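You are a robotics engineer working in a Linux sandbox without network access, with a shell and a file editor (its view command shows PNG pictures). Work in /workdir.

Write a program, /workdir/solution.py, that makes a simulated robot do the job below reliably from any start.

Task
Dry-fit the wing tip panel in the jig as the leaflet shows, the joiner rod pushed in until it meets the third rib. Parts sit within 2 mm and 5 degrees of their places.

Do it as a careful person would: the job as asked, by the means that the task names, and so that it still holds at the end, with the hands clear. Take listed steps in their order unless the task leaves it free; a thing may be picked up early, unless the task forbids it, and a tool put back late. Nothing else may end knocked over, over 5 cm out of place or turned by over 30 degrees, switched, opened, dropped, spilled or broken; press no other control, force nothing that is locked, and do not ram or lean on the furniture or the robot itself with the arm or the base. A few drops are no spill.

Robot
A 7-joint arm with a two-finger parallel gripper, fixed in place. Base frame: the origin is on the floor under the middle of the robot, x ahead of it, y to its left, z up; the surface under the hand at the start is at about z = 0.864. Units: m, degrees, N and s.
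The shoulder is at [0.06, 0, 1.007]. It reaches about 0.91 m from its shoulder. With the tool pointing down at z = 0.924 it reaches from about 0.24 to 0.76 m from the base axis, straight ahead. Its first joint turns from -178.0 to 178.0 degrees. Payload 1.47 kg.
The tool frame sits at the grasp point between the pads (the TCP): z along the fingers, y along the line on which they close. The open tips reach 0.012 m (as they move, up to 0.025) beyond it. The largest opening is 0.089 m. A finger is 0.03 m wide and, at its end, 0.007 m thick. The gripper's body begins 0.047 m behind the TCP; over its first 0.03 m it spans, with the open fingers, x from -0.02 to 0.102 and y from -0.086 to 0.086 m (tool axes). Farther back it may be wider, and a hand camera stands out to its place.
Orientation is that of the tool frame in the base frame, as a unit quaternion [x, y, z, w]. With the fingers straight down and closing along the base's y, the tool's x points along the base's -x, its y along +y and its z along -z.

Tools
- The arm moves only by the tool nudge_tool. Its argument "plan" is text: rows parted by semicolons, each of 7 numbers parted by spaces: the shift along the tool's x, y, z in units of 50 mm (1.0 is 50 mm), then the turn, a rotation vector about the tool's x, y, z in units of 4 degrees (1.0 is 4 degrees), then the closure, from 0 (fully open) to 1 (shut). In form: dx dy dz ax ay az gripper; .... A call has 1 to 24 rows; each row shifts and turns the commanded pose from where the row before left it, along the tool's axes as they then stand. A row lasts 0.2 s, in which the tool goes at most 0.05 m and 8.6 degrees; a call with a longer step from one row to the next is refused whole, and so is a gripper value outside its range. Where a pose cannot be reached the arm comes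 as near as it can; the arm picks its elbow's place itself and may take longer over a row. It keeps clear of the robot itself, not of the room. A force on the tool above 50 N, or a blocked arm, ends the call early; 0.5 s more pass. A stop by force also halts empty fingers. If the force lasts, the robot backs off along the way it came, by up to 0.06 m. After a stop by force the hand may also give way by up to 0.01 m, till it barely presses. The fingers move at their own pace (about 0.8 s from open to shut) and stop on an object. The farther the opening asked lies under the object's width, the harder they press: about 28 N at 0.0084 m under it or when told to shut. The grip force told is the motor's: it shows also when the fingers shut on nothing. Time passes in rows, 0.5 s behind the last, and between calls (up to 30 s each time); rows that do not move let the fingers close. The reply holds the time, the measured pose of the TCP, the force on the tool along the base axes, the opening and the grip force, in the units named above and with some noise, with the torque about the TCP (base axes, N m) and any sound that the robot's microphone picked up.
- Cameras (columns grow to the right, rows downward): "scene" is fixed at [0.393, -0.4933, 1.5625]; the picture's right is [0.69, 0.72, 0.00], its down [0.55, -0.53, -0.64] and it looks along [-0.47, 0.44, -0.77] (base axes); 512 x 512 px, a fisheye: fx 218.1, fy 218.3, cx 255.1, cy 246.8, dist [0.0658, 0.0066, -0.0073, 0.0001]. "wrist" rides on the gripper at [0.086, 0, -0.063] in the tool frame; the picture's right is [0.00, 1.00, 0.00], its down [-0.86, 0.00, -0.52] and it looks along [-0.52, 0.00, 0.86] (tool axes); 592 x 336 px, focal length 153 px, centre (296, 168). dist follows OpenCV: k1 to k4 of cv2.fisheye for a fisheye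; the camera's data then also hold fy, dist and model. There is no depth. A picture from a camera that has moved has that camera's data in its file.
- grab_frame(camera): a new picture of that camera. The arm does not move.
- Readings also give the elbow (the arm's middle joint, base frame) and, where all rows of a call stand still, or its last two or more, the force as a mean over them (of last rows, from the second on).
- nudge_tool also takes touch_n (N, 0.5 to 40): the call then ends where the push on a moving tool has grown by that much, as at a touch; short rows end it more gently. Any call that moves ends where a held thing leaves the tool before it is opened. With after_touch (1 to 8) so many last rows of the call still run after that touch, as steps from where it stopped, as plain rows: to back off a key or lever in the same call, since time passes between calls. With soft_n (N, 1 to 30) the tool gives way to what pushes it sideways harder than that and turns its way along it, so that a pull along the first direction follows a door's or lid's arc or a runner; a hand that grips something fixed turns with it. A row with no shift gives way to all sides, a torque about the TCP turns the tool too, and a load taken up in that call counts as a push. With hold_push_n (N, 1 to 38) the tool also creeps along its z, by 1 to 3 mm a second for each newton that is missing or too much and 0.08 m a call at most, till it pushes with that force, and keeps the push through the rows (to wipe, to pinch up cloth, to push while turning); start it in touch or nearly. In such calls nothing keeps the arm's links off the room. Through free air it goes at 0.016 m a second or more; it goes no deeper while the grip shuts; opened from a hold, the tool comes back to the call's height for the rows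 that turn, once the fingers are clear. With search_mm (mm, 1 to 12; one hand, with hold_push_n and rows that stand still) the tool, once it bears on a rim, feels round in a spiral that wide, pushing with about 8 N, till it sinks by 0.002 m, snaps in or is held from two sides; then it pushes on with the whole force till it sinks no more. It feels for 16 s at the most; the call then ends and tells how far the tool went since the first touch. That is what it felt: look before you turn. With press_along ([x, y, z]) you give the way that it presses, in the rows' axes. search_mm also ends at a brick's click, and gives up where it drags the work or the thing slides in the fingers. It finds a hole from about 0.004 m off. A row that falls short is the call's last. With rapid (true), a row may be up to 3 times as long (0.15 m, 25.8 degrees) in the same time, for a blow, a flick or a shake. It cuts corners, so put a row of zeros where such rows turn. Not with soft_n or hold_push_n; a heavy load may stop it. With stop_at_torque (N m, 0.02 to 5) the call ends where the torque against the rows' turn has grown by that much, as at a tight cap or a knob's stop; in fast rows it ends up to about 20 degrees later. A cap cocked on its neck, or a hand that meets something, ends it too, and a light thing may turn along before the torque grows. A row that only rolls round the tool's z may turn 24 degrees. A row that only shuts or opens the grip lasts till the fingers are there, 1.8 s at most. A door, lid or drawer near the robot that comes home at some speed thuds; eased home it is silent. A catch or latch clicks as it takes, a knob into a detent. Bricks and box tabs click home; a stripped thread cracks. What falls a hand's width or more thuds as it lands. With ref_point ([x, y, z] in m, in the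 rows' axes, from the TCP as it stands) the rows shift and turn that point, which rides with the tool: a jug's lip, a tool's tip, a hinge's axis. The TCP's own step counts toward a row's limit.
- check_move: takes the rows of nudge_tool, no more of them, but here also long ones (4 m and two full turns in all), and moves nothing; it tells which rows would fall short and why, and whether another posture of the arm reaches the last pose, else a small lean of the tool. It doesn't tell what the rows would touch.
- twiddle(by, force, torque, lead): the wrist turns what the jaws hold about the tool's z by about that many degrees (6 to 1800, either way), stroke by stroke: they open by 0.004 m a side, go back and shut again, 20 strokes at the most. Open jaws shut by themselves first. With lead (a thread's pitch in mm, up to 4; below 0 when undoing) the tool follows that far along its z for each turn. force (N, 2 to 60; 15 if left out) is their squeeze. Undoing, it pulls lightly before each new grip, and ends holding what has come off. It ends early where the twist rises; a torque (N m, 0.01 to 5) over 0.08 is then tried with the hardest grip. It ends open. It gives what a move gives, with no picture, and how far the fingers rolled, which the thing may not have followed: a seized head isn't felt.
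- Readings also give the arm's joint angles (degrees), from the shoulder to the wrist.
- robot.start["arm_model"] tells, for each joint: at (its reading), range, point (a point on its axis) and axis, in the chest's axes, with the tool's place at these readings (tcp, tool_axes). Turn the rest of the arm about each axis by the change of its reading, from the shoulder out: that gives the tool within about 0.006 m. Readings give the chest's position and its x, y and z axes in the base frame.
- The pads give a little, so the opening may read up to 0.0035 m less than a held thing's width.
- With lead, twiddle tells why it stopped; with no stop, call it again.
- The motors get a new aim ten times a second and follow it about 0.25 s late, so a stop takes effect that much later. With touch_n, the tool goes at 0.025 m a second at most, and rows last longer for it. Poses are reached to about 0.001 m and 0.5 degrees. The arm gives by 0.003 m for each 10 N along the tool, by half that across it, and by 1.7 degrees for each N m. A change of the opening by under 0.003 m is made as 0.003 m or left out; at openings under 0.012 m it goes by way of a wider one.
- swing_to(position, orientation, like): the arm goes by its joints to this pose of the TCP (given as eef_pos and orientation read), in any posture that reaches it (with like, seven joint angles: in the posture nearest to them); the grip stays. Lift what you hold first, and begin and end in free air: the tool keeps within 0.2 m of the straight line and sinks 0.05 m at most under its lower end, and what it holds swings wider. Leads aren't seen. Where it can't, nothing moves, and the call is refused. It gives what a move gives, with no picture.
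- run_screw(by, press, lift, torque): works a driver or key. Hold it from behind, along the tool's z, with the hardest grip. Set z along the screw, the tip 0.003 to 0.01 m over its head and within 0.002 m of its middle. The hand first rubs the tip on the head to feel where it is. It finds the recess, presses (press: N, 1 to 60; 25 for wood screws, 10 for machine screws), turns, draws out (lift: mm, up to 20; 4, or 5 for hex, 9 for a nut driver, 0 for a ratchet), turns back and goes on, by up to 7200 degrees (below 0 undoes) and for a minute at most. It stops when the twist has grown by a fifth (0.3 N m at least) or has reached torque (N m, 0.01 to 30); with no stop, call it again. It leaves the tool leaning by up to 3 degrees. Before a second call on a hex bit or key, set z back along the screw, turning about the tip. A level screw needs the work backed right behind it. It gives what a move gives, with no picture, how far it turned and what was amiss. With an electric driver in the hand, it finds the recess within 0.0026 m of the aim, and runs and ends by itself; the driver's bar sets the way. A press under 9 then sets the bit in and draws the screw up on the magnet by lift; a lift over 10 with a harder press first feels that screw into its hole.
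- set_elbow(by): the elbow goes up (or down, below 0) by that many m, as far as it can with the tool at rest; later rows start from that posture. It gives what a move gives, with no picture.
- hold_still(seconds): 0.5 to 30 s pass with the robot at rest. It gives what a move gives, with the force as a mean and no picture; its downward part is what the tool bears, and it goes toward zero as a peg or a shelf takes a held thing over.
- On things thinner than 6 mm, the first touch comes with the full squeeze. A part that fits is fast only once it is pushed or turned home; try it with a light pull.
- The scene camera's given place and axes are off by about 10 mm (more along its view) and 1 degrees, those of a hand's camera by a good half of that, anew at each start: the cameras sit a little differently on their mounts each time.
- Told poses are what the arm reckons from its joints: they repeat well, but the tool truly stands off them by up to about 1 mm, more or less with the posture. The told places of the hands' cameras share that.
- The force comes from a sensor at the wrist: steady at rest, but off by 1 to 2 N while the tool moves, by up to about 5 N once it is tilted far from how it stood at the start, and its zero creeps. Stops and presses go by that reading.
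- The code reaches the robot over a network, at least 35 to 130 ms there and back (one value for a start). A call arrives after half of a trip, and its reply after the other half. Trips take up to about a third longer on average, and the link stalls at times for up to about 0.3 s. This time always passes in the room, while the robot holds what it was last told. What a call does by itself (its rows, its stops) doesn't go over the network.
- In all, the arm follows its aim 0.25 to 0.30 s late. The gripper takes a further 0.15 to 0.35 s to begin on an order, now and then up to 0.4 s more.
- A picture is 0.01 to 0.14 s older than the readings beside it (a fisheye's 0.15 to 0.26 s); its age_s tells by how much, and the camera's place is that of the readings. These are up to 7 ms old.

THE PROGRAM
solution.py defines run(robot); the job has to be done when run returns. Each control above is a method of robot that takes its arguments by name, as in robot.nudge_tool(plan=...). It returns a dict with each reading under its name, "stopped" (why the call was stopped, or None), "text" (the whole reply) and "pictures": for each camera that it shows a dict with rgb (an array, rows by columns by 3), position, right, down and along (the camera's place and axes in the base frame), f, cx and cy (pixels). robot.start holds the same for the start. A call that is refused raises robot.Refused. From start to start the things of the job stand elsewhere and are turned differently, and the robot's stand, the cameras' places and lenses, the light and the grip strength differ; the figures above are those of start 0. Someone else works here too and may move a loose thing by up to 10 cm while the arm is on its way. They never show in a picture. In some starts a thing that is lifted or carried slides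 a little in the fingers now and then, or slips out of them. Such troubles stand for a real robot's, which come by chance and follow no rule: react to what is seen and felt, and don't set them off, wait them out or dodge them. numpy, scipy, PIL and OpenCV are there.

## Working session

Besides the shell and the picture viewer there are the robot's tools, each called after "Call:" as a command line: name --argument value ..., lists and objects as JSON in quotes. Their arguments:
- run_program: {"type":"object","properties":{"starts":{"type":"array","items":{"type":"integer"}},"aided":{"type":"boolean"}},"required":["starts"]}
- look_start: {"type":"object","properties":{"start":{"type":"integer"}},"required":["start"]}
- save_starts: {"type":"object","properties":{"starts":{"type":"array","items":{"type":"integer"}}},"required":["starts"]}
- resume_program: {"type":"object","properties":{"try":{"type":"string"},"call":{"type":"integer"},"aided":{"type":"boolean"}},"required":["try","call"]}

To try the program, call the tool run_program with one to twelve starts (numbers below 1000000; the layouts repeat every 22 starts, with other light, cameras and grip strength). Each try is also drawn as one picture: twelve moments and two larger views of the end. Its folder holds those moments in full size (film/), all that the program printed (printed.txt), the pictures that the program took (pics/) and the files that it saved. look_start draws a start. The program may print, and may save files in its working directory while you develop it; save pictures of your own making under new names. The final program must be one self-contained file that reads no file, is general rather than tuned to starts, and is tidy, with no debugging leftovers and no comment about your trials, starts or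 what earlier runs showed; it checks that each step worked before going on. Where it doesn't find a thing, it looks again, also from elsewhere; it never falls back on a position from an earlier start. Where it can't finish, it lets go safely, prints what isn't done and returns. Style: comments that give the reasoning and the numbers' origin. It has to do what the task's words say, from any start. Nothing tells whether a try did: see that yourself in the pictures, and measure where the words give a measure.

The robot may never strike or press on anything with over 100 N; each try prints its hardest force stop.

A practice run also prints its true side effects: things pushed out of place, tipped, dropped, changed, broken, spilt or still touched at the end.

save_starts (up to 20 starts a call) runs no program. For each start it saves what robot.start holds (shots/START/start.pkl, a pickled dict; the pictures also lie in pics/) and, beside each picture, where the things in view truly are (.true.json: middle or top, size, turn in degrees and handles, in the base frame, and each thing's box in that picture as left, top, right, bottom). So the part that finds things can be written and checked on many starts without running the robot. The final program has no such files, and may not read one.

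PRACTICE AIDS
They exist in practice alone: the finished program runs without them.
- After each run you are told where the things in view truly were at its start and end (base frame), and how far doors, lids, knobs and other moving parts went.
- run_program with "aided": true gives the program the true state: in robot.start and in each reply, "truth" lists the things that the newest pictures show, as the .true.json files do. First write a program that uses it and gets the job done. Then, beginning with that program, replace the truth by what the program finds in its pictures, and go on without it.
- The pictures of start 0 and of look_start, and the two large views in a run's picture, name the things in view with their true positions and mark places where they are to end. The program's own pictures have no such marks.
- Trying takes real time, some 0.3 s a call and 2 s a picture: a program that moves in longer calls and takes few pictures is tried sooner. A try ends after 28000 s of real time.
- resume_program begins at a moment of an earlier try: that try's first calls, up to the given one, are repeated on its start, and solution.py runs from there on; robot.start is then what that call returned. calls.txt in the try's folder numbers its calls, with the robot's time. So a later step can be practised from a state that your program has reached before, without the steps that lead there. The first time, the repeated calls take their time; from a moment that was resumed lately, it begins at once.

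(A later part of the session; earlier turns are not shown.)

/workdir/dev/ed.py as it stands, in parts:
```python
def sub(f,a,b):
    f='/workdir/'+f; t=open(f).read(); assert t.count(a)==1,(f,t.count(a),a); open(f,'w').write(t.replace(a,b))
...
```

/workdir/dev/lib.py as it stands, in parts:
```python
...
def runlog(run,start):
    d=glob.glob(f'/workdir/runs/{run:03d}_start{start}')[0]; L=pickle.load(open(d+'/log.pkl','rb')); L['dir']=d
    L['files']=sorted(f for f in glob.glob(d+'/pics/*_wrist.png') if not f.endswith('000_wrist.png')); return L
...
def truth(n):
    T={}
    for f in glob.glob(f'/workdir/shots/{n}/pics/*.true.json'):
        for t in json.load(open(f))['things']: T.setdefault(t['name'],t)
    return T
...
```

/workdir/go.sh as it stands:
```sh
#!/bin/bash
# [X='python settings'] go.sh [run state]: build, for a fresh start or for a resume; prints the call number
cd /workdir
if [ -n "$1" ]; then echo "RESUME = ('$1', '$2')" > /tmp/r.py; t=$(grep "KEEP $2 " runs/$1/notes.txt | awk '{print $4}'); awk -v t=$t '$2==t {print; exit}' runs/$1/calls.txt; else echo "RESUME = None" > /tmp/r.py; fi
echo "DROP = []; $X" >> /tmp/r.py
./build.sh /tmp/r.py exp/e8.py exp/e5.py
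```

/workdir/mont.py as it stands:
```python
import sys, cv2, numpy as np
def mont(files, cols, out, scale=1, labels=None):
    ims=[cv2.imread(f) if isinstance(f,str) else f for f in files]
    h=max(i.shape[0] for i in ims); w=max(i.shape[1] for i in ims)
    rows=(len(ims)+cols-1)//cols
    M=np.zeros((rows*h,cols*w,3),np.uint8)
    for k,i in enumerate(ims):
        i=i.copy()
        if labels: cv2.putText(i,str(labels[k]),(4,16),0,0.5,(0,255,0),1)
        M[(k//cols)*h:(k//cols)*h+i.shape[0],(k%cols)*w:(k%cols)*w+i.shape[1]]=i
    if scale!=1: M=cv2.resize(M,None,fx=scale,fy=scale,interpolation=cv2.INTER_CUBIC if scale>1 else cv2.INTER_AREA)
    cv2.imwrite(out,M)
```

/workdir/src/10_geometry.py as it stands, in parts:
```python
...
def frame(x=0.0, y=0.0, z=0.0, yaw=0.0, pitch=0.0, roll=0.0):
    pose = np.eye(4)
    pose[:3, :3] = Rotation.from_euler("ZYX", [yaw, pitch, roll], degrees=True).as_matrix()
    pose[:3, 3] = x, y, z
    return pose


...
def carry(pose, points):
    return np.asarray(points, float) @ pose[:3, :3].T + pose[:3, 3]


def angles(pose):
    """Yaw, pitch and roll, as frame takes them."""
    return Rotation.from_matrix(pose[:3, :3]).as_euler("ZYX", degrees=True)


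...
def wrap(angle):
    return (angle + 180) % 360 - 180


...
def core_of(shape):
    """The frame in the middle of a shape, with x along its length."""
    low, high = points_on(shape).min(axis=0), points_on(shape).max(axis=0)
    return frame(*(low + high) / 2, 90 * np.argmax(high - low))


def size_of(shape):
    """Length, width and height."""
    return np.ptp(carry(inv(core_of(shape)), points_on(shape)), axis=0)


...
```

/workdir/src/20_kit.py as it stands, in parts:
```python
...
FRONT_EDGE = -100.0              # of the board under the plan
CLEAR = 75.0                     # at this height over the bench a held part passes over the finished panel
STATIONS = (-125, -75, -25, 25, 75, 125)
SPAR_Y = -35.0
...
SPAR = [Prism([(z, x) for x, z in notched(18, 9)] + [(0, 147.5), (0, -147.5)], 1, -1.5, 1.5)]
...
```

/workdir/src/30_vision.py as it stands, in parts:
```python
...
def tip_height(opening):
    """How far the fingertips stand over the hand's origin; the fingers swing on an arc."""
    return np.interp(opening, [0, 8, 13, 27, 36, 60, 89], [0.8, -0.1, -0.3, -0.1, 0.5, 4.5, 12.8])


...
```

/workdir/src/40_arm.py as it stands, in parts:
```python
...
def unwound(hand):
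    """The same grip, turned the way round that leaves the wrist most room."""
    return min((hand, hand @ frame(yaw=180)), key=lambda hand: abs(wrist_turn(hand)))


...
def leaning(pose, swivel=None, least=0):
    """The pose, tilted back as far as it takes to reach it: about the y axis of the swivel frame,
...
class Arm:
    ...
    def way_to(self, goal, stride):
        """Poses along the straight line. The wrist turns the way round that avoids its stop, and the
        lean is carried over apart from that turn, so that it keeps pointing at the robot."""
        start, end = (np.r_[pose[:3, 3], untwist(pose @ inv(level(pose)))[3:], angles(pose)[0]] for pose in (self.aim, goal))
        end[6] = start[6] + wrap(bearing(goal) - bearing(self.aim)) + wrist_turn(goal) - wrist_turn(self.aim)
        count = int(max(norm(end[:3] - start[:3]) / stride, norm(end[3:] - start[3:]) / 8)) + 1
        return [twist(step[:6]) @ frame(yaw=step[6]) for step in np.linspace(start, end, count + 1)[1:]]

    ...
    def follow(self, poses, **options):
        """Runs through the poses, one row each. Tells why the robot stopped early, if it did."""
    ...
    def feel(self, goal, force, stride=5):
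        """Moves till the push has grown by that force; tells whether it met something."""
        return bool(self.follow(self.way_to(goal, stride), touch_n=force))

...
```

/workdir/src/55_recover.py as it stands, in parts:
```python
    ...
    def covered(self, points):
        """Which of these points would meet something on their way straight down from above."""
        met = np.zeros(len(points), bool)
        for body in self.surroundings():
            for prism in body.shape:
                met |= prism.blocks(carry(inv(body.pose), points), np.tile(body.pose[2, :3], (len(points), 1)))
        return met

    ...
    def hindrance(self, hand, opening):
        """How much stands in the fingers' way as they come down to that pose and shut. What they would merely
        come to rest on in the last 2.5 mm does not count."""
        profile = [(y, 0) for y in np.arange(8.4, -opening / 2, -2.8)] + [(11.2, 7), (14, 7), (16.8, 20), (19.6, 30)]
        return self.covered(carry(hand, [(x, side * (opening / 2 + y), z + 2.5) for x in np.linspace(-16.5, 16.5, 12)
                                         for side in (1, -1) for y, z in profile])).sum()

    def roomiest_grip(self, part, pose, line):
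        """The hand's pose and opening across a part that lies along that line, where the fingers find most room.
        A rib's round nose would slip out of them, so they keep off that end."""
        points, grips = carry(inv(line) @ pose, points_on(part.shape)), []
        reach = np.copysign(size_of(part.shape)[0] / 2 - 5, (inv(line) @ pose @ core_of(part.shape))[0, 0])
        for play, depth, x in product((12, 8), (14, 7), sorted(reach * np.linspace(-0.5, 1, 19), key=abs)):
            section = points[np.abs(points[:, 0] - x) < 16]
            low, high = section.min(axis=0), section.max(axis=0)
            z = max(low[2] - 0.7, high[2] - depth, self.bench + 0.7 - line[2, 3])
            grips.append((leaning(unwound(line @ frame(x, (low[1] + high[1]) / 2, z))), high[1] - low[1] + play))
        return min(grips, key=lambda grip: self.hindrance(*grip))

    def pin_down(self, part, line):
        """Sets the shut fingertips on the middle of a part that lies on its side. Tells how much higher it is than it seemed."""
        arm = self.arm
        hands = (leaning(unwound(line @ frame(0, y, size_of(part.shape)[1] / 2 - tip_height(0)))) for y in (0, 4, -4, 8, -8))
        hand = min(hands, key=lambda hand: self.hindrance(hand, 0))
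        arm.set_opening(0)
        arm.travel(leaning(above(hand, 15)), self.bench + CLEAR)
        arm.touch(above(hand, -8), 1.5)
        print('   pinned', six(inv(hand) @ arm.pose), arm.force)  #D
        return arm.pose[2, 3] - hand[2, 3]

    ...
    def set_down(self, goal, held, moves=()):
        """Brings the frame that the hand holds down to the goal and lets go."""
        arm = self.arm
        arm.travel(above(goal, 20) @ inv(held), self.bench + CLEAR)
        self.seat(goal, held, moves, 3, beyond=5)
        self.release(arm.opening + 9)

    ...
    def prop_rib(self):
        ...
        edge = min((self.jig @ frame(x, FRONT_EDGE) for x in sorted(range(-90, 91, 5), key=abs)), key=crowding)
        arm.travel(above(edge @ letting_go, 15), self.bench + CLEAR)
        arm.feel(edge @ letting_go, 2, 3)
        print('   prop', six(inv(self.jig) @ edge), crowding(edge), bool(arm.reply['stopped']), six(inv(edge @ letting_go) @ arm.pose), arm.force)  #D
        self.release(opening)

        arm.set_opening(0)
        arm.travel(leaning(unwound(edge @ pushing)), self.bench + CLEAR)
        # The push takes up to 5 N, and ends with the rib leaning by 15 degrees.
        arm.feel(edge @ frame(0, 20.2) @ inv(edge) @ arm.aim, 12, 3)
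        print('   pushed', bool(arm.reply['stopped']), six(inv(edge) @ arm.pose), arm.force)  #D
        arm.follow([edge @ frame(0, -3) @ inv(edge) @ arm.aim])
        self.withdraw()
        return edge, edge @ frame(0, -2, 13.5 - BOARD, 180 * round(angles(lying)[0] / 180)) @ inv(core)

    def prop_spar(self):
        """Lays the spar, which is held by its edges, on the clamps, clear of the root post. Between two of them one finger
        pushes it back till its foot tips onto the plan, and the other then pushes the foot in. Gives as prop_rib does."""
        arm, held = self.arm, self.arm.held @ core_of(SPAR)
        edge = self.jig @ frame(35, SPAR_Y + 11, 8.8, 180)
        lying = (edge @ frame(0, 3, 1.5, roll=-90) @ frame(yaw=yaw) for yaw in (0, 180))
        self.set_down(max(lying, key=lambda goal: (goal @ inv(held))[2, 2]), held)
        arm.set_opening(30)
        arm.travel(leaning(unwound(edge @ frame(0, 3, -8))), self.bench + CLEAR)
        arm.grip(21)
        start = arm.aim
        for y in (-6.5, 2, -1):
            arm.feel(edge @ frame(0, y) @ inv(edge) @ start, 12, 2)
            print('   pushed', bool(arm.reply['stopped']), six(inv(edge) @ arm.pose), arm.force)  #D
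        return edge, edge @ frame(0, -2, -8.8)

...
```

```bash
cd /workdir && cat src/30_vision.py
```

```text
# ---------------------------------------------------------------- seeing

# The hand's frame stands upright between the fingertips, with x toward the camera.
# Nearly shut, the tips reach 25 mm beyond the tool frame, which points down.
TOOL = frame(z=25, roll=180)


def tip_height(opening):
    """How far the fingertips stand over the hand's origin; the fingers swing on an arc."""
    return np.interp(opening, [0, 8, 13, 27, 36, 60, 89], [0.8, -0.1, -0.3, -0.1, 0.5, 4.5, 12.8])


def hand_shape(opening):
    """Fingers, links and palm, with a margin: what the hand hides from its own camera."""
    inner, tip = opening / 2 - 1, tip_height(opening) - 1.5
    side = [(inner, tip), (inner + 10, tip), (inner + 11, tip + 15), (inner + 17, tip + 20),
            (inner + 22, tip + 40), (95, 66), (95, 90), (inner, 90)]
    return [Prism([(sign * y, z) for y, z in side], 0, -17, 17) for sign in (1, -1)] + [box(-25, 25, -95, 95, 66, 120)]


def ramp(values, low, high):
    return np.clip((values - low) / (high - low), 0, 1)


def sample(image, pixels, method=cv2.INTER_LINEAR):
    pixels = np.clip(pixels, -10, 2000).astype(np.float32)
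    return cv2.remap(image, pixels[..., 0], pixels[..., 1], method, borderMode=cv2.BORDER_REPLICATE)


class Camera:
    """The wrist camera's lens, and its place on the hand as told at first and as measured later."""

    def __init__(self, picture, hand):
        self.told = self.mount = inv(hand) @ self.told_pose(picture)
        self.focal = picture["f"]
        self.centre = np.array([picture["cx"], picture["cy"]]) - 0.5     # pixel middles count from 0

    @staticmethod
    def told_pose(picture):
        pose = np.eye(4)
        axes = np.column_stack([picture["right"], picture["down"], picture["along"]])
        pose[:3, :3] = Rotation.from_matrix(axes).as_matrix()
        pose[:3, 3] = 1000 * np.array(picture["position"])
        return pose


class View:
    """One wrist picture and the pose of the hand that took it."""

    def __init__(self, camera, picture, hand, opening):
        self.camera, self.hand = camera, hand.copy()
        # The camera's axes are told with one more decimal than the tool's quaternion.
        self.hand[:3, :3] = (Camera.told_pose(picture) @ inv(camera.told))[:3, :3]
        self.image = picture["rgb"].astype(np.float32) / 255
        # The lens blurs the light itself, so only in linear values do edges keep their place.
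        self.light = self.image ** 2.2
        self.gripper = Body(hand_shape(opening), self.hand)
        self.known = np.zeros(self.image.shape[:2], np.float32)

    @property
    def eye(self):
        return self.hand @ self.camera.mount

    def pixels(self, points):
        local = carry(inv(self.eye), points)
        return local[..., :2] / np.maximum(local[..., 2:], 1e-3) * self.camera.focal + self.camera.centre

    def shows(self, points, bodies=()):
        """Which points lie inside the picture, with neither the hand nor these bodies in the way."""
        pixels = self.pixels(points)
        shown = np.all((pixels > 4) & (pixels < np.array(self.image.shape[1::-1]) - 5), axis=1)
        for body in (self.gripper, *bodies):
            left = np.flatnonzero(shown)
            back = inv(body.pose)
            starts = carry(back, points[left])
            ways = carry(back, self.eye[:3, 3]) - starts
            ways /= norm(ways, axis=1, keepdims=True)
            for prism in body.shape:
                shown[left[prism.blocks(starts + 0.3 * ways, ways)]] = False
        return shown

    def outline(self, pose, parts, others=(), spacing=2.5):
        """Points on the edges that should show of the parts (bodies within the frame at pose),
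        in that frame, and the edges' normals in the picture."""
        edges = []
        for part in parts:
            own = np.vstack([prism.edges for prism in part.shape]) @ part.pose[:3, :3].T
            own[:, :2] += part.pose[:3, 3]
            edges.append(own)
        edges = np.vstack(edges)
        ends = self.pixels(carry(pose, edges[:, :2]))
        counts = np.clip(norm(ends[:, 1] - ends[:, 0], axis=1) / spacing, 0.6, 150).round().astype(int)
        edges = np.repeat(edges, counts, axis=0)
        share = np.concatenate([(np.arange(count) + 0.5) / count for count in counts])
        along = edges[:, 1] - edges[:, 0]
        points = edges[:, 0] + share[:, None] * along
        facing = np.einsum("nij,nj->ni", edges[:, 2:], carry(inv(pose), self.eye[:3, 3]) - points) > 0
        sharp = np.sum(edges[:, 2] * edges[:, 3], axis=1) < 0.6
        keep = np.flatnonzero((facing[:, 0] != facing[:, 1]) | (facing[:, 0] & sharp))
        keep = keep[self.shows(carry(pose, points[keep]), [*placed(pose, parts), *others])]
        points, along = points[keep], along[keep]
        run = self.pixels(carry(pose, points + 0.01 * along)) - self.pixels(carry(pose, points))
        return points, run[:, ::-1] * [-1, 1] / (norm(run, axis=1, keepdims=True) + 1e-12)

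    def nearest_edges(self, pixels, normals, reach):
        """How far along each normal the nearest good edge lies (px), and a weight for it."""
        steps = np.arange(-reach - 1, reach + 1.01, 0.25)
        line = pixels[:, None] + steps[:, None] * normals[:, None]
        aside = (normals[:, ::-1] * [-1, 1])[:, None]
        profile = sum(sample(self.light, line + shift * aside, cv2.INTER_CUBIC) for shift in (-0.8, 0, 0.8)) / 3
        # Contrast counts relative to the brightness, since the arm's shadow is deep.
        bright = np.abs(profile).mean(axis=(1, 2))[:, None] + 1e-3
        contrast = norm(profile[:, 4:] - profile[:, :-4], axis=2) / (bright + 0.2 * np.sqrt(bright))
        before, peak, after, steps = contrast[:, :-2], contrast[:, 1:-1], contrast[:, 2:], steps[3:-3]
        merit = peak * ((peak >= before) & (peak > after)) * np.exp(-(steps / reach) ** 2)
        best = np.arange(len(pixels)), merit.argmax(axis=1)
        bend = np.minimum(before[best] - 2 * peak[best] + after[best], -1e-9)
        offsets = steps[best[1]] + np.clip(0.125 * (before[best] - after[best]) / bend, -0.25, 0.25)
        return offsets, ramp(peak[best], 0.1, 0.4) * (merit[best] > 0)

    @cached_property
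    def gradients(self):
        smooth = cv2.GaussianBlur(self.image, (0, 0), 0.6)
        scale = cv2.blur(self.image.mean(axis=2), (5, 5))[..., None] + 0.2
        return [cv2.Sobel(smooth, -1, *way, scale=1 / 8) / scale for way in ((1, 0), (0, 1))]

    def edge_strength(self, pixels, normals):
        """0 to 1: how clearly an edge with that normal runs through each pixel. What is overlooked counts as faint."""
        dx, dy = (sample(gradient, pixels) for gradient in self.gradients)
        nx, ny = normals.astype(np.float32).T[..., None]
        clear = np.maximum(norm(dx * nx + dy * ny, axis=-1) - norm(dy * nx - dx * ny, axis=-1), 0)
        return np.where(sample(self.known, pixels) > 0.5, 0.1, clear / (clear + 0.12))

    def overlook(self, bodies):
        """Takes the hand and the edges of these bodies out of edge_strength, so that only what is new counts."""
        rows, columns = np.indices(self.known.shape)
        rays = np.c_[(np.c_[columns.ravel(), rows.ravel()] - self.camera.centre) / self.camera.focal, np.ones(rows.size)]
        self.known = 1 - self.shows(carry(self.eye, 300 * rays)).reshape(rows.shape).astype(np.float32)
        for pixel in self.pixels(self.outline(np.eye(4), bodies, spacing=1)[0]):
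            cv2.circle(self.known, (16 * pixel).astype(int).tolist(), 16, 1, -1, shift=4)


def slopes(function, count):
    """The function's value at zero and its derivatives there, on a last axis."""
    value = function(np.zeros(count))
    return value, np.stack([(function(step) - value) / 0.01 for step in 0.01 * np.eye(count)], axis=-1)


def robust_step(residuals, jacobian, weights, scale, sigma, prior):
    """One weighted least squares step that outliers hardly pull on. The unknowns stand at
    prior and are held to zero with the spreads in sigma."""
    hold = 1 / np.maximum(sigma, 1e-4) ** 2
    step = np.zeros(len(hold))
    for _ in range(6):
        # An edge point is good to about 0.4 px, as neighbours share their errors.
        trust = weights / (1 + ((residuals - jacobian @ step) / scale) ** 2) / 0.4 ** 2
        matrix = jacobian.T @ (trust[:, None] * jacobian) + np.diag(hold)
        step = np.linalg.solve(matrix, jacobian.T @ (trust * residuals) - hold * prior)
    return step


Fit = namedtuple("Fit", "pose support")


def fit(views, pose, parts, sigma, others=(), reaches=(2, 1.5, 1.25)):
    """Moves a group of parts till their edges lie on those in the views. Sigma tells how far the
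    pose may be off in its own axes; support is the share of the edges that were found."""
    guess, support = pose, 0.0
    for reach in reaches:
        found = []
        for view in views:
            points, normals = view.outline(pose, parts, others)
            if len(points):
                pixels, jacobian = slopes(lambda six: view.pixels(carry(pose @ twist(six), points)), 6)
                found.append((*view.nearest_edges(pixels, normals, reach), np.einsum("ni,nij->nj", normals, jacobian)))
        if sum(len(entry[0]) for entry in found) < 8:
            return Fit(guess, 0.0)
        offsets, weights, jacobian = map(np.concatenate, zip(*found))
        step = robust_step(offsets, jacobian, weights, reach / 3, sigma, untwist(inv(guess) @ pose))
        pose = pose @ twist(step)
        support = np.mean((np.abs(offsets - jacobian @ step) < 0.7) & (weights > 0.2))
    return Fit(pose, support)


def comb(views, pose, parts, spans, steps, others=(), most=350, pieces=1):
    """Tries every pose on a grid round the given one, spans to either side in its own six axes, with at most
    so many edge points a view. Gives the pose whose edges lie best on the pictures', and how well they do.
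    Over several pieces of the outline that is a geometric mean, which one strong edge cannot carry."""
    axes = [np.arange(-np.ceil(span / step), np.ceil(span / step) + 1) * step
            for span, step in zip(spans, np.broadcast_to(steps, 6))]
    grid = np.stack(np.meshgrid(*axes), axis=-1).reshape(-1, 6)
    scores = np.zeros(len(grid))
    for view in views:
        points, normals = view.outline(pose, parts, others)
        if len(points) < 8:
            continue
        every = len(points) // most + 1
        points, normals = points[::every], normals[::every]
        for some in np.array_split(np.arange(len(grid)), len(grid) // 1500 + 1):
            turned = points @ Rotation.from_rotvec(grid[some, 3:], degrees=True).as_matrix().transpose(0, 2, 1)
            strength = view.edge_strength(view.pixels(carry(pose, turned + grid[some, None, :3])), normals)
            logs = [np.log(piece.mean(axis=1) + 0.02) for piece in np.array_split(strength, pieces, axis=1)]
            scores[some] += np.exp(np.mean(logs, axis=0)) / len(views)
    return (pose @ twist(grid[scores.argmax()]) if scores.any() else pose), scores.max()


def seek(views, near, shape, known):
    """Finds a long thing that lies anyhow within 100 mm and 60 degrees of the level frame near, and up to 36 mm over it.
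    The first view tells along which lines it may lie, the others how high and how steeply. Gives poses and scores."""
    core, (length, width, height) = core_of(shape), size_of(shape)
    step = np.degrees(3 / length)                        # the turn that moves its ends by 1.5 mm
    # What is higher than wide may have fallen over, and what is thin besides may lean on something.
    rolls, tilt = ((0, 90, -90, 45, -45), 24) if height > 3 * width else ((0, 90, -90) if height > width else (0,), 0)
    lines, found = [], []
    for roll, aside, yaw in product(rolls, (-70, 0, 70), range(-52, 53, 15)):
        lying = [Body(shape, frame(roll=roll) @ inv(core))]
        start = near @ frame(0, aside, 18 + (width if roll else height) / 2, yaw)
        lines.append((*comb(views[:1], start, lying, (36, 35, 0, 0, 0, 7.5), (12, 1.5, 1, 1, 1, step), most=64, pieces=8), lying))
    for pose, _, lying in sorted(lines, key=lambda line: -line[1])[:10]:
        for spans, steps, most in (((0, 7.5, 18, 0, 12 * step, 3 * step), (1, 1.5, 2, 1, 1.5 * step, step), 48),
                                   ((70, 1, 0, 0, 0, 0), 1, 200),
                                   ((2, 2, 1, tilt, step, step), (1, 1, 1, 8, step, step), 120)):
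            pose, _ = comb(views, pose, lying, spans, steps, most=most, pieces=8)
        pose = fit(views, pose, lying, (2, 1, 1, tilt / 4, 0.5, 0.5), known, reaches=(2, 2, 1.5, 1.25)).pose
        found.append((pose @ lying[0].pose, comb(views, pose, lying, np.zeros(6), 1, pieces=8)[1]))
    DEBUG[:] = found  #D
    return found


class Map:
    """What a view shows of a level plane, as if seen from straight above."""
    CELL = 2.5

    def __init__(self, view, middle, radius):
        self.middle = np.array(middle, float)
        ticks = np.arange(-int(radius / self.CELL), int(radius / self.CELL) + 1) * self.CELL
        self.points = self.middle + np.stack(np.meshgrid(ticks, ticks, [0.0]), axis=-1)[:, :, 0]
        self.shown = view.shows(self.points.reshape(-1, 3)).reshape(len(ticks), -1)
        self.rgb = sample(cv2.GaussianBlur(view.image, (0, 0), 0.5), view.pixels(self.points))

    def patches(self, likeness, length, width, count=3):
        """The best places for a rectangle that is alike inside and unlike round its rim, as
        (contrast, pose), with the pose's x along the length."""
        likeness = (likeness * self.shown).astype(np.float32)
        size, hub = likeness.shape, (len(likeness) // 2,) * 2
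        inner = np.array([int(length / self.CELL) | 1, int(width / self.CELL) | 1])
        outer = inner + 10
        best, heading = np.full(size, -1.0), np.zeros(size)
        for yaw in range(0, 180, 3):
            turn = cv2.getRotationMatrix2D(hub, yaw, 1)
            turned = cv2.warpAffine(likeness, turn, size)
            inside, around = (cv2.boxFilter(turned, -1, cells.tolist(), normalize=False, borderType=cv2.BORDER_CONSTANT)
                              for cells in (inner, outer))
            contrast = inside / inner.prod() - (around - inside) / (outer.prod() - inner.prod())
            contrast = cv2.warpAffine(contrast, turn, size, flags=cv2.INTER_LINEAR | cv2.WARP_INVERSE_MAP)
            heading[contrast > best] = yaw
            best = np.maximum(best, contrast)
        found = []
        for _ in range(count):
            cell = np.unravel_index(best.argmax(), size)
            found.append((best[cell], frame(*self.points[cell], heading[cell])))
            best[norm(self.points - self.points[cell], axis=2) < 0.6 * length] = -1
        return found


def blueness(rgb):
    """Blue over red: about 0.35 for the bench, 0.6 for balsa, 1 for paper and 1.3 for the stands."""
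    return rgb[..., 2] / (rgb[..., 0] + 0.01)


def paper_white(rgb):
    return ramp(blueness(rgb), 0.72, 0.85) * ramp(rgb.min(axis=-1), 0.3, 0.5)


def stand_blue(rgb):
    """Grey-blue, with the gaps filled where ribs or sticks lie on it."""
    blue = cv2.blur(ramp(blueness(rgb), 1.0, 1.15) * ramp(rgb[..., 2], 0.12, 0.2), (2, 2))
    return cv2.morphologyEx(blue, cv2.MORPH_CLOSE, cv2.getStructuringElement(cv2.MORPH_ELLIPSE, (13, 13)))


def balsa_pale(rgb):
    return ramp(blueness(rgb), 0.42, 0.6) * ramp(-blueness(rgb), -0.9, -0.78) * ramp(rgb[..., 0], 0.2, 0.5)


def calibrate(camera, views, seen, height):
    """Measures the camera's mount from views of the jig with the hand turned different
    ways. Seen holds the jig's pose as each view has it, height is the plan's as the fingertips
    felt it. Gives the jig's pose."""
    marks = []
    for view, pose in zip(views, seen):
        points, normals = view.outline(pose, alone(JIG))
        pixels = view.pixels(carry(pose, points))
        offsets, weights = view.nearest_edges(pixels, normals, 1.25)
        marks.append((points, normals, pixels + offsets[:, None] * normals, weights))
    mount, jig = camera.mount, level(seen[-1], height)

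    def places(unknowns):
        camera.mount = mount @ twist(unknowns[:6])
        result = []
        for view, (points, normals, found, _), slip in zip(views, marks, unknowns[12:].reshape(-1, 6)):
            pose = view.hand @ twist(slip) @ inv(view.hand) @ jig @ twist(unknowns[6:12])
            result.append(np.sum((view.pixels(carry(pose, points)) - found) * normals, axis=1))
        return np.concatenate(result)

    # The mount is off by some 6 mm and 0.6 degrees, and the arm by about 0.4 mm in each posture.
    sigma = np.r_[[8] * 3, [1] * 3, 20, 20, 0.15, 0.2, 0.2, 5, np.tile([0.4] * 3 + [0.12] * 3, len(views))]
    weights, unknowns = np.concatenate([mark[3] for mark in marks]), np.zeros(len(sigma))
    for scale in (30, 3, 0.5, 0.4):
        misses, jacobian = slopes(lambda change: places(unknowns + change), len(sigma))
        unknowns = unknowns + robust_step(-misses, jacobian, weights, scale, sigma, unknowns)
    if np.median(np.abs(places(unknowns))) > 0.5:
        raise Trouble("the views of the jig do not agree")
    return jig @ twist(unknowns[6:12])
```

```bash
cd /workdir && cat build.sh src/90_debug.py exp/e8.py exp/e5.py exp/h.py; ls runs | tail -30; cat dev/story.py dev/one.py dev/slips.py dev/ed.py
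```

```text
#!/bin/bash
# build.sh main.py : program parts + debug hooks + an experiment
cd /workdir; cat src/[1-7]*.py src/90_debug.py "$@" > solution.py; python3 -m py_compile solution.py


# ---------------------------------------------------------------- debug
import pickle, os, time, traceback, builtins, random
np.set_printoptions(precision=2, suppress=True, linewidth=200)
LOG = dict(views=[], calls=[], searches=[])
def six(p): return np.r_[p[:3, 3], angles(p)]
_look = Arm.look
def look(self):
    got = {}; grab = self.robot.grab_frame
    class R:
        def grab_frame(s, **k): got.update(grab(**k)); return got
    robot, self.robot = self.robot, R()
    try: v = _look(self)
    finally: self.robot = robot
    c = self.camera
    LOG['views'].append(dict(hand=v.hand, opening=self.opening, mount=c.mount, focal=c.focal, centre=c.centre, told=c.told, call=len(LOG['calls']), truth=got.get('truth'), t=got.get('t')))
    v.number = len(LOG['views']) - 1
    return v
Arm.look = look
_note = Arm.note
def note(self, reply):
    _note(self, reply)
    LOG['calls'].append({k: reply.get(k) for k in ('t', 'eef_pos', 'orientation', 'contact_force', 'torque', 'grip_width', 'grasp_force', 'joint angles', 'stopped', 'text', 'truth')})
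Arm.note = note
def dump(): pickle.dump(LOG, open('log.pkl', 'wb'))
def state(job):
    return dict(jig=job.jig, bench=job.bench, white=job.white, stands=dict(job.stands), waiting=[p.name for p in job.waiting],
              fitted=[([p.name for p in PARTS if p.shape is b.shape][0], b.pose) for b in job.fitted], mount=job.arm.camera.mount, told=job.arm.camera.told,
              focal=job.arm.camera.focal, centre=job.arm.camera.centre, aim=job.arm.aim, closure=job.arm.closure, extra=getattr(job, 'extra', None))
def keep(job, name):
    pickle.dump(state(job), open(f'state_{name}.pkl', 'wb')); print('KEEP', name, 't', job.arm.reply['t'])
def restore(robot, path):
    st = pickle.load(open('/workdir/runs/' + path, 'rb')); job = Job.__new__(Job); arm = job.arm = Arm.__new__(Arm)
    arm.robot = robot; arm.hold(None); arm.closure = st['closure']; arm.note(robot.start); arm.aim = st['aim']
    c = arm.camera = Camera.__new__(Camera); c.mount, c.told, c.focal, c.centre = st['mount'], st['told'], st['focal'], st['centre']
    job.jig, job.bench, job.white, job.stands, job.extra = st['jig'], st['bench'], st['white'], st['stands'], st['extra']
    job.waiting = [p for p in PARTS if p.name in st['waiting']]
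    job.fitted = [Body([p.shape for p in PARTS if p.name == n][0], pose) for n, pose in st['fitted']]
    arm.square_up(); return job
def quiet():
    out = open('notes.txt', 'w')
    def say(*a): builtins.print(*[round(float(x), 2) if isinstance(x, (float, np.floating)) else x for x in a], file=out, flush=True)
    globals()['print'] = say
_sort = Job.sort_ribs
def sort_ribs(job):
    if not getattr(job, 'extra', None): job.extra = [p.name for p in _sort(job)]; print(job.extra)
    return [[p for p in PARTS if p.name == n][0] for n in job.extra]
Job.sort_ribs = sort_ribs
_over = Job.look_over
def look_over(job, line):
    LOG['searches'].append(dict(state(job), line=line, first=len(LOG['views']))); print('  look over', six(inv(job.jig) @ line), 't', job.arm.reply['t'], 'search', len(LOG['searches']) - 1)
    return _over(job, line)
Job.look_over = look_over
NAMES = 'spar edge rib1 rib2 rib3 rib4 rib5 rib6 block nose cap rod'.split()
def drops(job):
    random.seed(int(job.white.sum() * 1e6))
    todo = list(DROP) if isinstance(DROP, (list, tuple)) else random.sample(NAMES, DROP); print('WILL DROP', todo)
    lift = job.lift
    def bad(part, held):
        name = NAMES[len(job.fitted)]
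        if name not in todo: return lift(part, held)
        todo.remove(name); arm = job.arm; u = random.uniform; arm.hold(part, held)
        arm.go(leaning(above(arm.aim, 25)), 8)
        thin = part.width < 4
        arm.go(leaning(above(arm.aim, u(5, 25)) @ frame(u(-4, 4), u(-6, 6) if thin else u(-2, 2), 0, u(-4, 4), 0, u(-12, 12) * (thin or part is BLOCK))), 8)
        arm.hold(None); arm.grip(part.width + 14); arm.closure = 1; arm.part, arm.held, arm.width = part, held, part.width
        arm.rise(job.bench + CLEAR); arm.grip(0)
    job.lift = bad
def run(robot):
    quiet()
    job = restore(robot, RESUME[0] + f'/state_{RESUME[1]}.pkl') if RESUME else Job(robot); arm = job.arm
    try:
        if not RESUME: job.survey(); keep(job, 'survey')
        LOG['jig'] = job.jig; done = []; drops(job) if 'drops' in globals() else 0
        for name, step in zip(NAMES, leaflet(job)):
            if len(done) >= len(job.fitted):
                job.install(step); keep(job, name)
            done.append(step)
            if name == globals().get('LAST'): break
        else: print('FINAL', np.round([job.press(*step.marks[0]) for step in done[1:4] + done[-3:-1]], 1))
    except Exception as e: print(traceback.format_exc()); builtins.print(repr(e))
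    dump()
# helpers for hand-driven experiments
def begin(robot, path):
    job = restore(robot, path); arm = job.arm; arm.set_opening(arm.opening if arm.opening > 1 else 0); arm.aim = arm.pose; arm.square_up(); return job, arm
def near(job, key=' rib'):
    T = [t for t in job.arm.reply['truth'] if key in t['name'] and 'holder' not in t['name']]
    t = min(T, key=lambda t: norm(1000 * np.array(t['centre']) - job.arm.pose[:3, 3]))
    return np.r_[carry(inv(job.jig), 1000 * np.array(t['centre'])), wrap(t['yaw'] - angles(job.jig)[0]), t['tilt']].round(1)
def show(job, tag, key=' rib'):
    a = job.arm; print(tag, six(inv(job.jig) @ a.pose).round(1), 'w', round(a.opening, 1), 'F', (job.jig[:3, :3].T @ a.force).round(1), 'STOP' if a.reply['stopped'] else '', near(job, key))
028_start17
028_start28
028_start31
028_start32
028_start33
028_start34
028_start35
028_start36
028_start37
029_start38
029_start39
030_start38
030_start40
030_start41
030_start42
030_start43
030_start45
030_start46
030_start47
031_start38
031_start41
031_start42
031_start47
032_start47
033_start38
033_start40
033_start41
033_start42
033_start46
033_start47
# story.py RUN START [t0]: per search the truth, the estimate and what was done
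exec(open('/workdir/dev/searches.py').read())
run,n=int(sys.argv[1]),int(sys.argv[2]); t0=float(sys.argv[3]) if sys.argv[3:] else 0
S=[s for s in searches(run,[n])]; lines=open(f'/workdir/runs/{run:03d}_start{n}/notes.txt').read().splitlines(); out=[]; on=False; t=0
def short(l): return re.sub(r'\[ ','[',re.sub(r' +',' ',re.sub(r'-?\d+\.\d*',lambda m:f'{float(m.group()):.2f}'[1:] if 0<float(m.group())<1 and 'seek' in l else f'{float(m.group()):.0f}' if abs(float(m.group()))>20 else f'{float(m.group()):.1f}'.replace('-0.0','0').replace('.0',''),l)))
best=None
for l in lines+['KEEP']:
    if 'seek' in l:
        sc=float(l.split(']')[1].split()[0])
        if best is None or sc>best[0]: best=(sc,l.split(']')[0]+f'] {sc}')
        continue
    if best and t>t0 and not l.startswith('   stand'): out[-1]+=short(best[1]); 
    best=None
    if 'look over' in l:
        k=int(l.split()[-1]); t=float(l.split()[-3]); T=S[k][4]; st=S[k][2]
        if t>t0: out.append(f'#{k} t{t:.0f} true '+('None' if T is None else short(f"{carry(inv(st['jig']),1000*np.array(T['centre']))} tilt {T['tilt']}")))
        on=True
    elif 'DROPPED' in l or 'Trouble' in l and 'raise' not in l or 'GAVE' in l: out.append(l[:90]) if t>=t0 else 0
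    elif 'KEEP' in l or 'in hand' in l: on=False; out.append(l) if 'KEEP' in l and t>=t0 else 0
    elif on and t>t0 and re.match(r' +(grab|grip|pinned|drag|prop|pushed|hinge|off the)',l): out.append('    '+short(l))
print('\n'.join(out))
# one.py RUN START t0 t1 name: per call the hand and the moving thing of that name, in the jig's frame
exec(open('/workdir/dev/lib.py').read())
L=runlog(int(sys.argv[1]),int(sys.argv[2])); J=L['jig']; t0,t1=map(float,sys.argv[3:5]); last={}; yaw=angles(J)[0]
for c in L['calls']:
    out=[]
    for t in c['truth'] or []:
        if sys.argv[5] in t['name']:
            v=(*carry(inv(J),1000*np.array(t['centre'])).round(1).tolist(),round(wrap(t['yaw']-yaw)),t['tilt'])
            k=t['name']; p=last.setdefault(k,[])
            if not any(norm(np.subtract(v,q))<.5 for q in p): out.append(f"{k[:8]} {v}"); p.append(v)
    if t0<=c['t']<=t1: print(c['t'],' '.join(f'{x:.1f}' for x in six(inv(J)@handof(c))),'w',round(c['grip_width']*1000,1),'F',' '.join(f'{x:.0f}' for x in J[:3,:3].T@c['contact_force']),'STOP' if c['stopped'] else '',*out)
# slips.py run [starts]: true in-hand drift while carrying, and things that moved by themselves
exec(open('/workdir/dev/lib.py').read())
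import os
def carried(L):
    base=None; out=[]; prev={}
    for k,c in enumerate(L['calls']):
        h=handof(c); T=c.get('truth') or []
        closed=c['grasp_force']>8
        if closed and base is None and c['grip_width']>.0015:
            near=[t for t in T if any(w in t['name'] for w in ('spar','edge','rib','block','rod')) and 'holder' not in t['name']]
            def d(t):
                q=carry(inv(h),1000*np.array(t['centre'])); return abs(q[1])*4+abs(q[0])*.3+abs(q[2])*.3
            if near:
                t=min(near,key=d); base=(t['name'],carry(inv(h),1000*np.array(t['centre'])),1000*np.array(t['centre']),t['tilt']); last=base[1]; lastc=base[2]
        elif base is not None and not closed: base=None
        elif base is not None:
            same=[t for t in T if t['name']==base[0]]
            if not same: continue
            t=min(same,key=lambda t:norm(carry(inv(h),1000*np.array(t['centre']))-last)); q=carry(inv(h),1000*np.array(t['centre']))
            if norm(q-last)>2.2:
                print(f"   call {k} t {c['t']} {base[0]} moved in hand {q-last} total {q-base[1]} tilt {t['tilt']} w {c['grip_width']} hz {h[2,3]:.0f} {str(c['stopped'])[:70]}"); last=q
def moved(L):
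    prev={}
    for k,c in enumerate(L['calls']):
        h=handof(c)
        for t in c.get('truth') or []:
            n=t['name']; p=1000*np.array(t['centre'])
            if ' rib' in n or 'yaw' not in t or 'sheet' in n: continue
            if n in prev and norm(p-prev[n][0])>6 and c['grasp_force']<8 and not prev[n][1]: print(f"   call {k} t {c['t']} MOVED {n} by {p-prev[n][0]} yaw {prev[n][2]}->{t['yaw']} hand dist {norm(h[:3,3]-prev[n][0]):.0f}")
            prev[n]=(p,c['grasp_force']>=8,t['yaw'])
run=int(sys.argv[1])
for d in sorted(glob.glob(f'/workdir/runs/{run:03d}_start*'),key=lambda d:int(d.split('start')[1])):
    n=int(d.split('start')[1])
    if sys.argv[2:] and str(n) not in sys.argv[2:]: continue
    L=runlog(run,n); notes=open(d+'/notes.txt').read()
    print(n, 'last', [l for l in notes.splitlines() if 'KEEP' in l][-1:], 'gave up',notes.count('GAVE UP'),'pecks',notes.count('peck'), notes.strip().splitlines()[-1][:90] if 'Traceback' in notes else '')
    carried(L); moved(L)
def sub(f,a,b):
    f='/workdir/'+f; t=open(f).read(); assert t.count(a)==1,(f,t.count(a),a); open(f,'w').write(t.replace(a,b))
def between(f,a,b,new):
    f='/workdir/'+f; t=open(f).read(); i=t.index(a); j=t.index(b,i+1) if b else len(t); open(f,'w').write(t[:i]+new+t[j:])
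```

```bash
cd /workdir && cat dev/lib.py; python3 dev/story.py 33 40; python3 - <<'E'
exec(open('/workdir/dev/lib.py').read())
L=runlog(33,40); J=L['jig']
seen={}
for c in L['calls']:
    for t in c['truth'] or []: seen[t['name']]=t
for n,t in seen.items():
    p=t.get('centre') or t.get('top')
    print(n, carry(inv(J),1000*np.array(p)).round(0), t.get('size'), round(wrap(t.get('yaw',0)-angles(J)[0])))
E
ls runs/033_start40 runs/033_start40/film
```

```text
# offline access to the program's parts
import sys, glob, pickle, json, time
sys.path.insert(0,'/workdir')
from mont import mont
exec(compile(''.join(open(_f).read() for _f in sorted(glob.glob('/workdir/src/[1-7]*.py'))),'src','exec'))
np.set_printoptions(precision=2,suppress=True,linewidth=170)
def old(run,k,cam=None):
    d=pickle.load(open(glob.glob(f'/workdir/runs/{run}*/*_{k:02d}.pkl')[0],'rb'))
    T=np.eye(4); T[:3,:3]=d['R']; T[:3,3]=d['eef']*1000; hand=T@inv(TOOL)
    if cam is None: cam=Camera(d,hand)
    return View(cam,d,hand,d['w']*1000)
class FakeRobot:
    def __init__(s,n): s.start=pickle.load(open(f'/workdir/shots/{n}/start.pkl','rb'))
def paint(view,groups=(),scale=2,gamma=.7,others=()):
    im=cv2.resize(view.image[...,::-1],None,fx=scale,fy=scale,interpolation=cv2.INTER_CUBIC); im=(255*np.clip(im,0,1)**gamma).astype(np.uint8)
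    cols=[(0,255,0),(255,0,255),(255,255,0),(0,0,255),(0,255,255)]
    for k,(pose,parts) in enumerate(groups):
        p,n=view.outline(pose,parts,others,1.5)
        for q in (view.pixels(carry(pose,p))+.5)*scale-.5: im[int(round(q[1])),int(round(q[0]))]=cols[k%5]
    return im
def six(p): return np.r_[p[:3,3],angles(p)]
def runlog(run,start):
    d=glob.glob(f'/workdir/runs/{run:03d}_start{start}')[0]; L=pickle.load(open(d+'/log.pkl','rb')); L['dir']=d
    L['files']=sorted(f for f in glob.glob(d+'/pics/*_wrist.png') if not f.endswith('000_wrist.png')); return L
def getview(L,k,cam=None):
    e=L['views'][k]; f=L['files'][k]; pic=json.load(open(f[:-3]+'json')); pic['rgb']=cv2.imread(f)[...,::-1].copy()
    if cam is None:
        cam=Camera(pic,e['hand']); cam.told,cam.mount,cam.focal,cam.centre=e['told'],e['mount'],e['focal'],e['centre']
    return View(cam,pic,e['hand'],e['opening'])
def dimfit(items,par,build,prior=1.0,sigma=(1,1,1,.3,.3,.3),reaches=(2,1.5,1.25,1.25),others=()):
    """items: list of [view,pose]; build(par)->parts. Fits the dims and each view's pose."""
    keys=list(par); p0=np.array([par[k] for k in keys],float); x=p0.copy(); G=[it[1] for it in items]
    def E(x):
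        out=[]
        for part in build(dict(zip(keys,x))): out.append(carry(part.pose,np.vstack([q.edges[:,:2] for q in part.shape])))
        return np.vstack(out)
    pr=np.array([prior.get(k,1.0) if isinstance(prior,dict) else prior for k in keys])
    for reach in reaches:
        parts=build(dict(zip(keys,x))); E0=E(x); dE=np.stack([(E(x+.01*e)-E0)/.01 for e in np.eye(len(x))],-1)
        n=len(x); N=n+6*len(items); H=np.zeros((N,N)); b=np.zeros(N); res=[]
        for i,it in enumerate(items):
            v=it[0]; it[1]=fit([v],it[1],parts,sigma,others,reaches=(reach,)).pose; pose=it[1]
            P,nr=v.outline(pose,parts,others)
            d=E0[:,1]-E0[:,0]; t=np.clip(np.einsum('nej,ej->ne',P[:,None]-E0[None,:,0],d)/((d*d).sum(1)+1e-9),0,1)
            k=norm(E0[None,:,0]+t[...,None]*d-P[:,None],axis=2).argmin(1); t=t[np.arange(len(P)),k][:,None,None]
            px,J6=slopes(lambda s:v.pixels(carry(pose@twist(s),P)),6); J6=np.einsum('ni,nij->nj',nr,J6)
            Jd=np.einsum('nj,njk->nk',J6[:,:3],(1-t)*dE[k,0]+t*dE[k,1]); o,w=v.nearest_edges(px,nr,reach); res.append(o[w>.3])
            w=w/(1+(o/(reach/3))**2)/.4**2; J=np.c_[Jd,J6]; ix=np.r_[:n,n+6*i:n+6*i+6]
            H[np.ix_(ix,ix)]+=J.T@(w[:,None]*J); b[ix]+=J.T@(w*o)
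            h=1/np.array(sigma)**2; H[ix[n:],ix[n:]]+=h; b[ix[n:]]-=h*untwist(inv(G[i])@pose)
        H[range(n),range(n)]+=1/pr**2; b[:n]-=(x-p0)/pr**2; s=np.linalg.solve(H,b); x+=s[:n]
        for i,it in enumerate(items): it[1]=it[1]@twist(s[n+6*i:n+6*i+6])
    print('mad',1.48*np.median(np.abs(np.concatenate(res))))
    r=dict(zip(keys,x)); print({k:round(float(v),2) for k,v in r.items()}); return r
def survey3():
    V=[old('006',0)]; cam=V[0].camera; V+=[old('006',k,cam) for k in range(1,61)]
    J=frame(267,523,880,-45); seen=[fit([v],comb(v,J,alone(JIG),(9,9,6,0,0,0),(1.5,1.5,2,1,1,1))[0],alone(JIG),[5,5,5,1,1,1],reaches=(3,2,1.5,1.25)).pose for v in V[:30]]
    J=calibrate(cam,V[:30],seen,880.3); print(six(J),untwist(inv(cam.told)@cam.mount)); return V,J
def views3():
    m,J=pickle.load(open('/workdir/dev/cal3.pkl','rb')); V=[old('006',0)]; cam=V[0].camera; cam.mount=m
    return V+[old('006',k,cam) for k in range(1,61)],J
def crop(v,im,pose,w=130,h=70,scale=4):
    c=v.pixels(pose[:3,3][None])[0]; x=int(np.clip(c[0]-w/2,0,592-w))*scale; y=int(np.clip(c[1]-h/2,0,336-h))*scale; return im[y:y+h*scale,x:x+w*scale]
def truth(n):
    T={}
    for f in glob.glob(f'/workdir/shots/{n}/pics/*.true.json'):
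        for t in json.load(open(f))['things']: T.setdefault(t['name'],t)
    return T
def handof(c):
    T=np.eye(4); T[:3,:3]=Rotation.from_quat(c['orientation']).as_matrix(); T[:3,3]=1000*np.array(c['eef_pos']); return T@inv(TOOL)
def after(L,t): return [k for k,e in enumerate(L['views']) if L['calls'][e['call']-1]['t']>t]
def save(ims,cols=2,name='a'):
    ims=list(ims); h,w=ims[0].shape[:2]; ims=[cv2.resize(i,(w,h)) for i in ims]+[np.zeros_like(ims[0])]*(-len(ims)%cols)
    cv2.imwrite(f'/workdir/v/{name}.png',np.vstack([np.hstack(ims[i:i+cols]) for i in range(0,len(ims),cols)]))
KEEP survey t 39.4
DROPPED the main spar slipped out of the fingers
#0 t66 true [53 -184 11 ] tilt 0 seek [54 -184 11.5 -2.2 .01 -0.3] .46
     grab [0 0 -5 0 0 0 ] 15.1 0
     grip 2.8 [0.2 0.1 0.1] [-0.1 -0.7 -2.7 -0.1 0.2 0 ]
#1 t123 true [50 -183 4 ] tilt 0
     grip 2.8 [0.1 -0.1 -0.2] [-0.3 -0.6 -0.8 -0.2 0 -0.2]
KEEP spar t 172.5
KEEP edge t 219.3
DROPPED the rib 2 of the holder slipped out of the fingers
#2 t254 true [295 3.9 1 ] tilt 90 seek [297 3.1 -0.2 101 -1.3 87] .38
     pinned [0.4 -0.4 1.8 0.1 0 0 ] [0.3 0 0.4]
     drag [0 6] 0 [0.8 11.1 0.9 0 -0.1 -0.2] [0.3 -1.8 4.4] None
#3 t306 true [290 3.9 1 ] tilt 90 seek [291 4 .87 101 .08 90] .39
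     pinned [0.3 -0.2 0.6 -0.1 0.2 0] [0.4 -0.2 0.5]
     grab [64 6.9 -2.3 0 0 0 ] 25 0
<run_path>.Trouble: the arm did not get through (out of reach)
KEEP
slotted main spar [  0. -35.   9.] [0.295, 0.003, 0.018] 0
notched trailing edge [ 0. 72.  4.] [0.295, 0.026, 0.008] 0
bored root rib [290.   5.   1.] [0.003, 0.15, 0.027] -167
outer rib [390.  30.   6.] [0.003, 0.15, 0.027] 13
slotted tip block [-348. -189.   -3.] [0.02, 0.143, 0.027] 95
leading edge dowel [  46. -230.    3.] [0.273, 0.006, 0.006] -5
square top spar [  48. -207.    3.] [0.273, 0.006, 0.006] -5
carbon joiner rod [-343. -133.    4.] [0.13, 0.01, 0.01] -7
stick rest [  50. -185.   -7.] [0.16, 0.104, 0.018] -5
rib holder [322.  11.  -8.] [0.18, 0.125, 0.016] 13
wing panel leaflet [ 66. 235. 299.] [0.42, 0.136, 0.29] 1
waxed paper carton [211. 180.   9.] [0.31, 0.05, 0.05] -6
joiner rest [-343. -132.   -7.] [0.09, 0.036, 0.018] -7
runs/033_start40:
calls.txt
film
film.png
log.pkl
notes.txt
pics
printed.txt
solution.py
state_edge.pkl
state_spar.pkl
state_survey.pkl

runs/033_start40/film:
00_0s.png
01_24s.png
02_50s.png
03_61s.png
04_107s.png
05_130s.png
06_153s.png
07_180s.png
08_214s.png
09_240s.png
10_306s.png
11_362s.png
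```

View /workdir/runs/033_start40/film/11_362s.png

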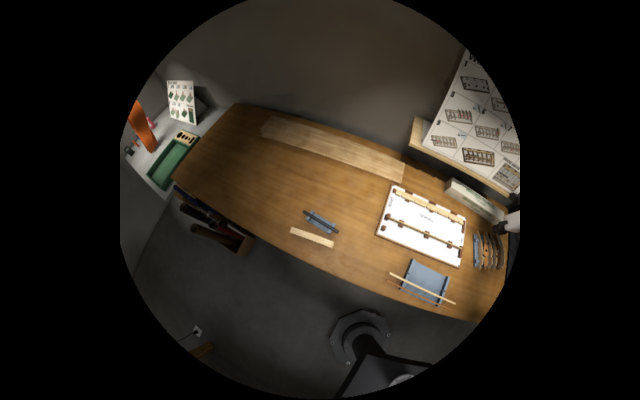

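```bash
cd /workdir && python3 dev/one.py 33 40 330 370 ' rib'; python3 - <<'E'
exec(open('/workdir/dev/lib.py').read())
import os
for n in range(22):
    T=truth(n)
    j=[t for k,t in T.items() if 'jig' in k or 'board' in k or 'plan' in k]
    print(n,{k:(np.round(1000*np.array(t.get('centre') or t.get('top'))).astype(int).tolist(),t.get('yaw')) for k,t in T.items() if not any(w in k for w in ('rib','spar','edge','rod','rest','block'))})
E
```

```text
341.6 290.9 3.9 59.2 100.7 0.2 0.1 w 0.0 F 0 1 0 
344.7 290.2 4.2 17.2 100.6 0.1 0.0 w 0.0 F 0 0 -0 
346.7 290.7 4.2 2.2 100.6 0.2 0.0 w 0.0 F -0 0 1 STOP bored ro (290.4, 3.9, 1.0, -156, 90)
347.8 290.8 4.3 2.2 100.6 0.2 0.0 w 0.0 F 0 0 0 STOP bored ro (290.4, 4.9, 1.0, -148, 90)
354.7 290.7 4.3 27.4 100.6 0.1 0.0 w 0.0 F 0 0 -1  bored ro (290.4, 4.9, 1.0, -167, 90)
355.5 290.7 4.4 27.3 100.6 0.1 0.0 w 0.0 F 0 0 -1 
357.1 290.5 4.5 58.0 100.6 0.1 0.0 w 0.0 F 0 0 -0 
358.9 274.3 64.7 58.0 100.4 -1.6 -0.1 w 24.8 F 2 -18 0 
359.8 273.6 65.6 57.4 100.4 -2.0 -0.3 w 24.8 F -0 -2 2 
360.7 274.6 64.3 57.9 100.7 -1.5 -0.3 w 24.8 F 1 -15 2 
361.6 274.7 65.1 57.9 100.7 -1.9 -0.4 w 24.8 F -1 -1 1 
0 {'wing panel leaflet': ([617, 576, 1179], -45.0), 'waxed paper carton': ([686, 432, 889], -51.0)}
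1 {}
2 {'wing panel leaflet': ([524, 610, 1179], -45.0)}
3 {'wing panel leaflet': ([476, 646, 1179], -45.0), 'waxed paper carton': ([544, 502, 889], -51.0)}
4 {}
5 {}
6 {'wing panel leaflet': ([476, 717, 1179], -45.0)}
7 {'wing panel leaflet': ([476, 646, 1179], -45.0), 'upper right workbench drawer': ([213, 469, 720], None)}
8 {}
9 {}
10 {'wing panel leaflet': ([553, 714, 1179], -44.0)}
11 {}
12 {}
13 {}
14 {}
15 {'wing panel leaflet': ([578, 616, 1179], -45.0)}
16 {}
17 {'wing panel leaflet': ([476, 717, 1179], -45.0)}
18 {}
19 {'wing panel leaflet': ([547, 646, 1179], -45.0), 'waxed paper carton': ([615, 502, 889], -51.0)}
20 {}
21 {}
```

```bash
cd /workdir && cp -r src old/src_033 && python3 - <<'E'
exec(open('dev/ed.py').read())
f='src/55_recover.py'
sub(f,'''        come to rest on in the last 2.5 mm does not count."""
        profile = [(y, 0) for y in np.arange(8.4, -opening / 2, -2.8)] + [(11.2, 7), (14, 7), (16.8, 20), (19.6, 30)]
        return self.covered(carry(hand, [(x, side * (opening / 2 + y), z + 2.5) for x in np.linspace(-16.5, 16.5, 12)
                                         for side in (1, -1) for y, z in profile])).sum()
''','''        come to rest on in the last 2.5 mm does not count. The camera's housing has to keep off the leaflet's ledge."""
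        profile = [(y, 0) for y in np.arange(8.4, -opening / 2, -2.8)] + [(11.2, 7), (14, 7), (16.8, 20), (19.6, 30)]
        fingers = [(x, side * (opening / 2 + y), z + 2.5) for x in np.linspace(-16.5, 16.5, 12) for side in (1, -1) for y, z in profile]
        overhang = carry(inv(self.jig) @ hand, [(102, -25, 80), (102, 25, 80)])[:, 1].max() - LEDGE
        return self.covered(carry(hand, fingers)).sum() + 10 * max(overhang, 0)
''')
sub(f,'''size_of(part.shape)[0] / 2 - 5, (inv''','''size_of(part.shape)[0] / 2 - 17, (inv''')
sub(f,'''        A rib's round nose would slip out of them, so they keep off that end."""''','''        A rib's round nose would slip out of them and its tail's tip would turn, so they keep off the ends."""''')
sub(f,'''        hands = (leaning(unwound(line @ frame(0, y, size_of(part.shape)[1] / 2 - tip_height(0)))) for y in (0, 4, -4, 8, -8))
''','''        top = size_of(part.shape)[1] / 2 - tip_height(0)
        hands = (leaning(unwound(line @ frame(0, y, top, yaw))) for yaw in (0, 90) for y in (0, 4, -4, 8, -8))
''')
sub(f,'''        # The push takes up to 5 N, and ends with the rib leaning by 15 degrees.
        arm.feel(edge @ frame(0, 20.2) @ inv(edge) @ arm.aim, 12, 3)
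''','''        # The fingers rise with the foot, lest it jam, and leave the rib leaning by 15 degrees.
        for y, z in ((11, 0), (9.8, 3)):
            arm.follow(arm.way_to(edge @ frame(0, y, z) @ inv(edge) @ arm.aim, 1.5))
''')
sub(f,'''        arm, held = self.arm, self.arm.held @ core_of(SPAR)
        edge = self.jig @ frame(35, SPAR_Y + 11, 8.8, 180)
        lying = (edge @ frame(0, 3, 1.5, roll=-90) @ frame(yaw=yaw) for yaw in (0, 180))
        self.set_down(max(lying, key=lambda goal: (goal @ inv(held))[2, 2]), held)
''','''        arm, held = self.arm, self.arm.held @ core_of(SPAR)
        edge = self.jig @ frame(35, SPAR_Y + 11, 8.8, 180)
        self.set_down(edge @ frame(0, 3, 1.5), frame(*held[:3, 3], 0 if held[1, 2] > 0 else 180))
''')
sub('src/20_kit.py','''CLEAR = 75.0 ''','''LEDGE = 140.0                    # from here back, the ledge that bears the leaflet may overhang the bench
CLEAR = 75.0 ''')
E
X='DROP=["spar","rib1","rib2","rib3"]; LAST="rib3"' ./go.sh
```

```text
(no output)
```

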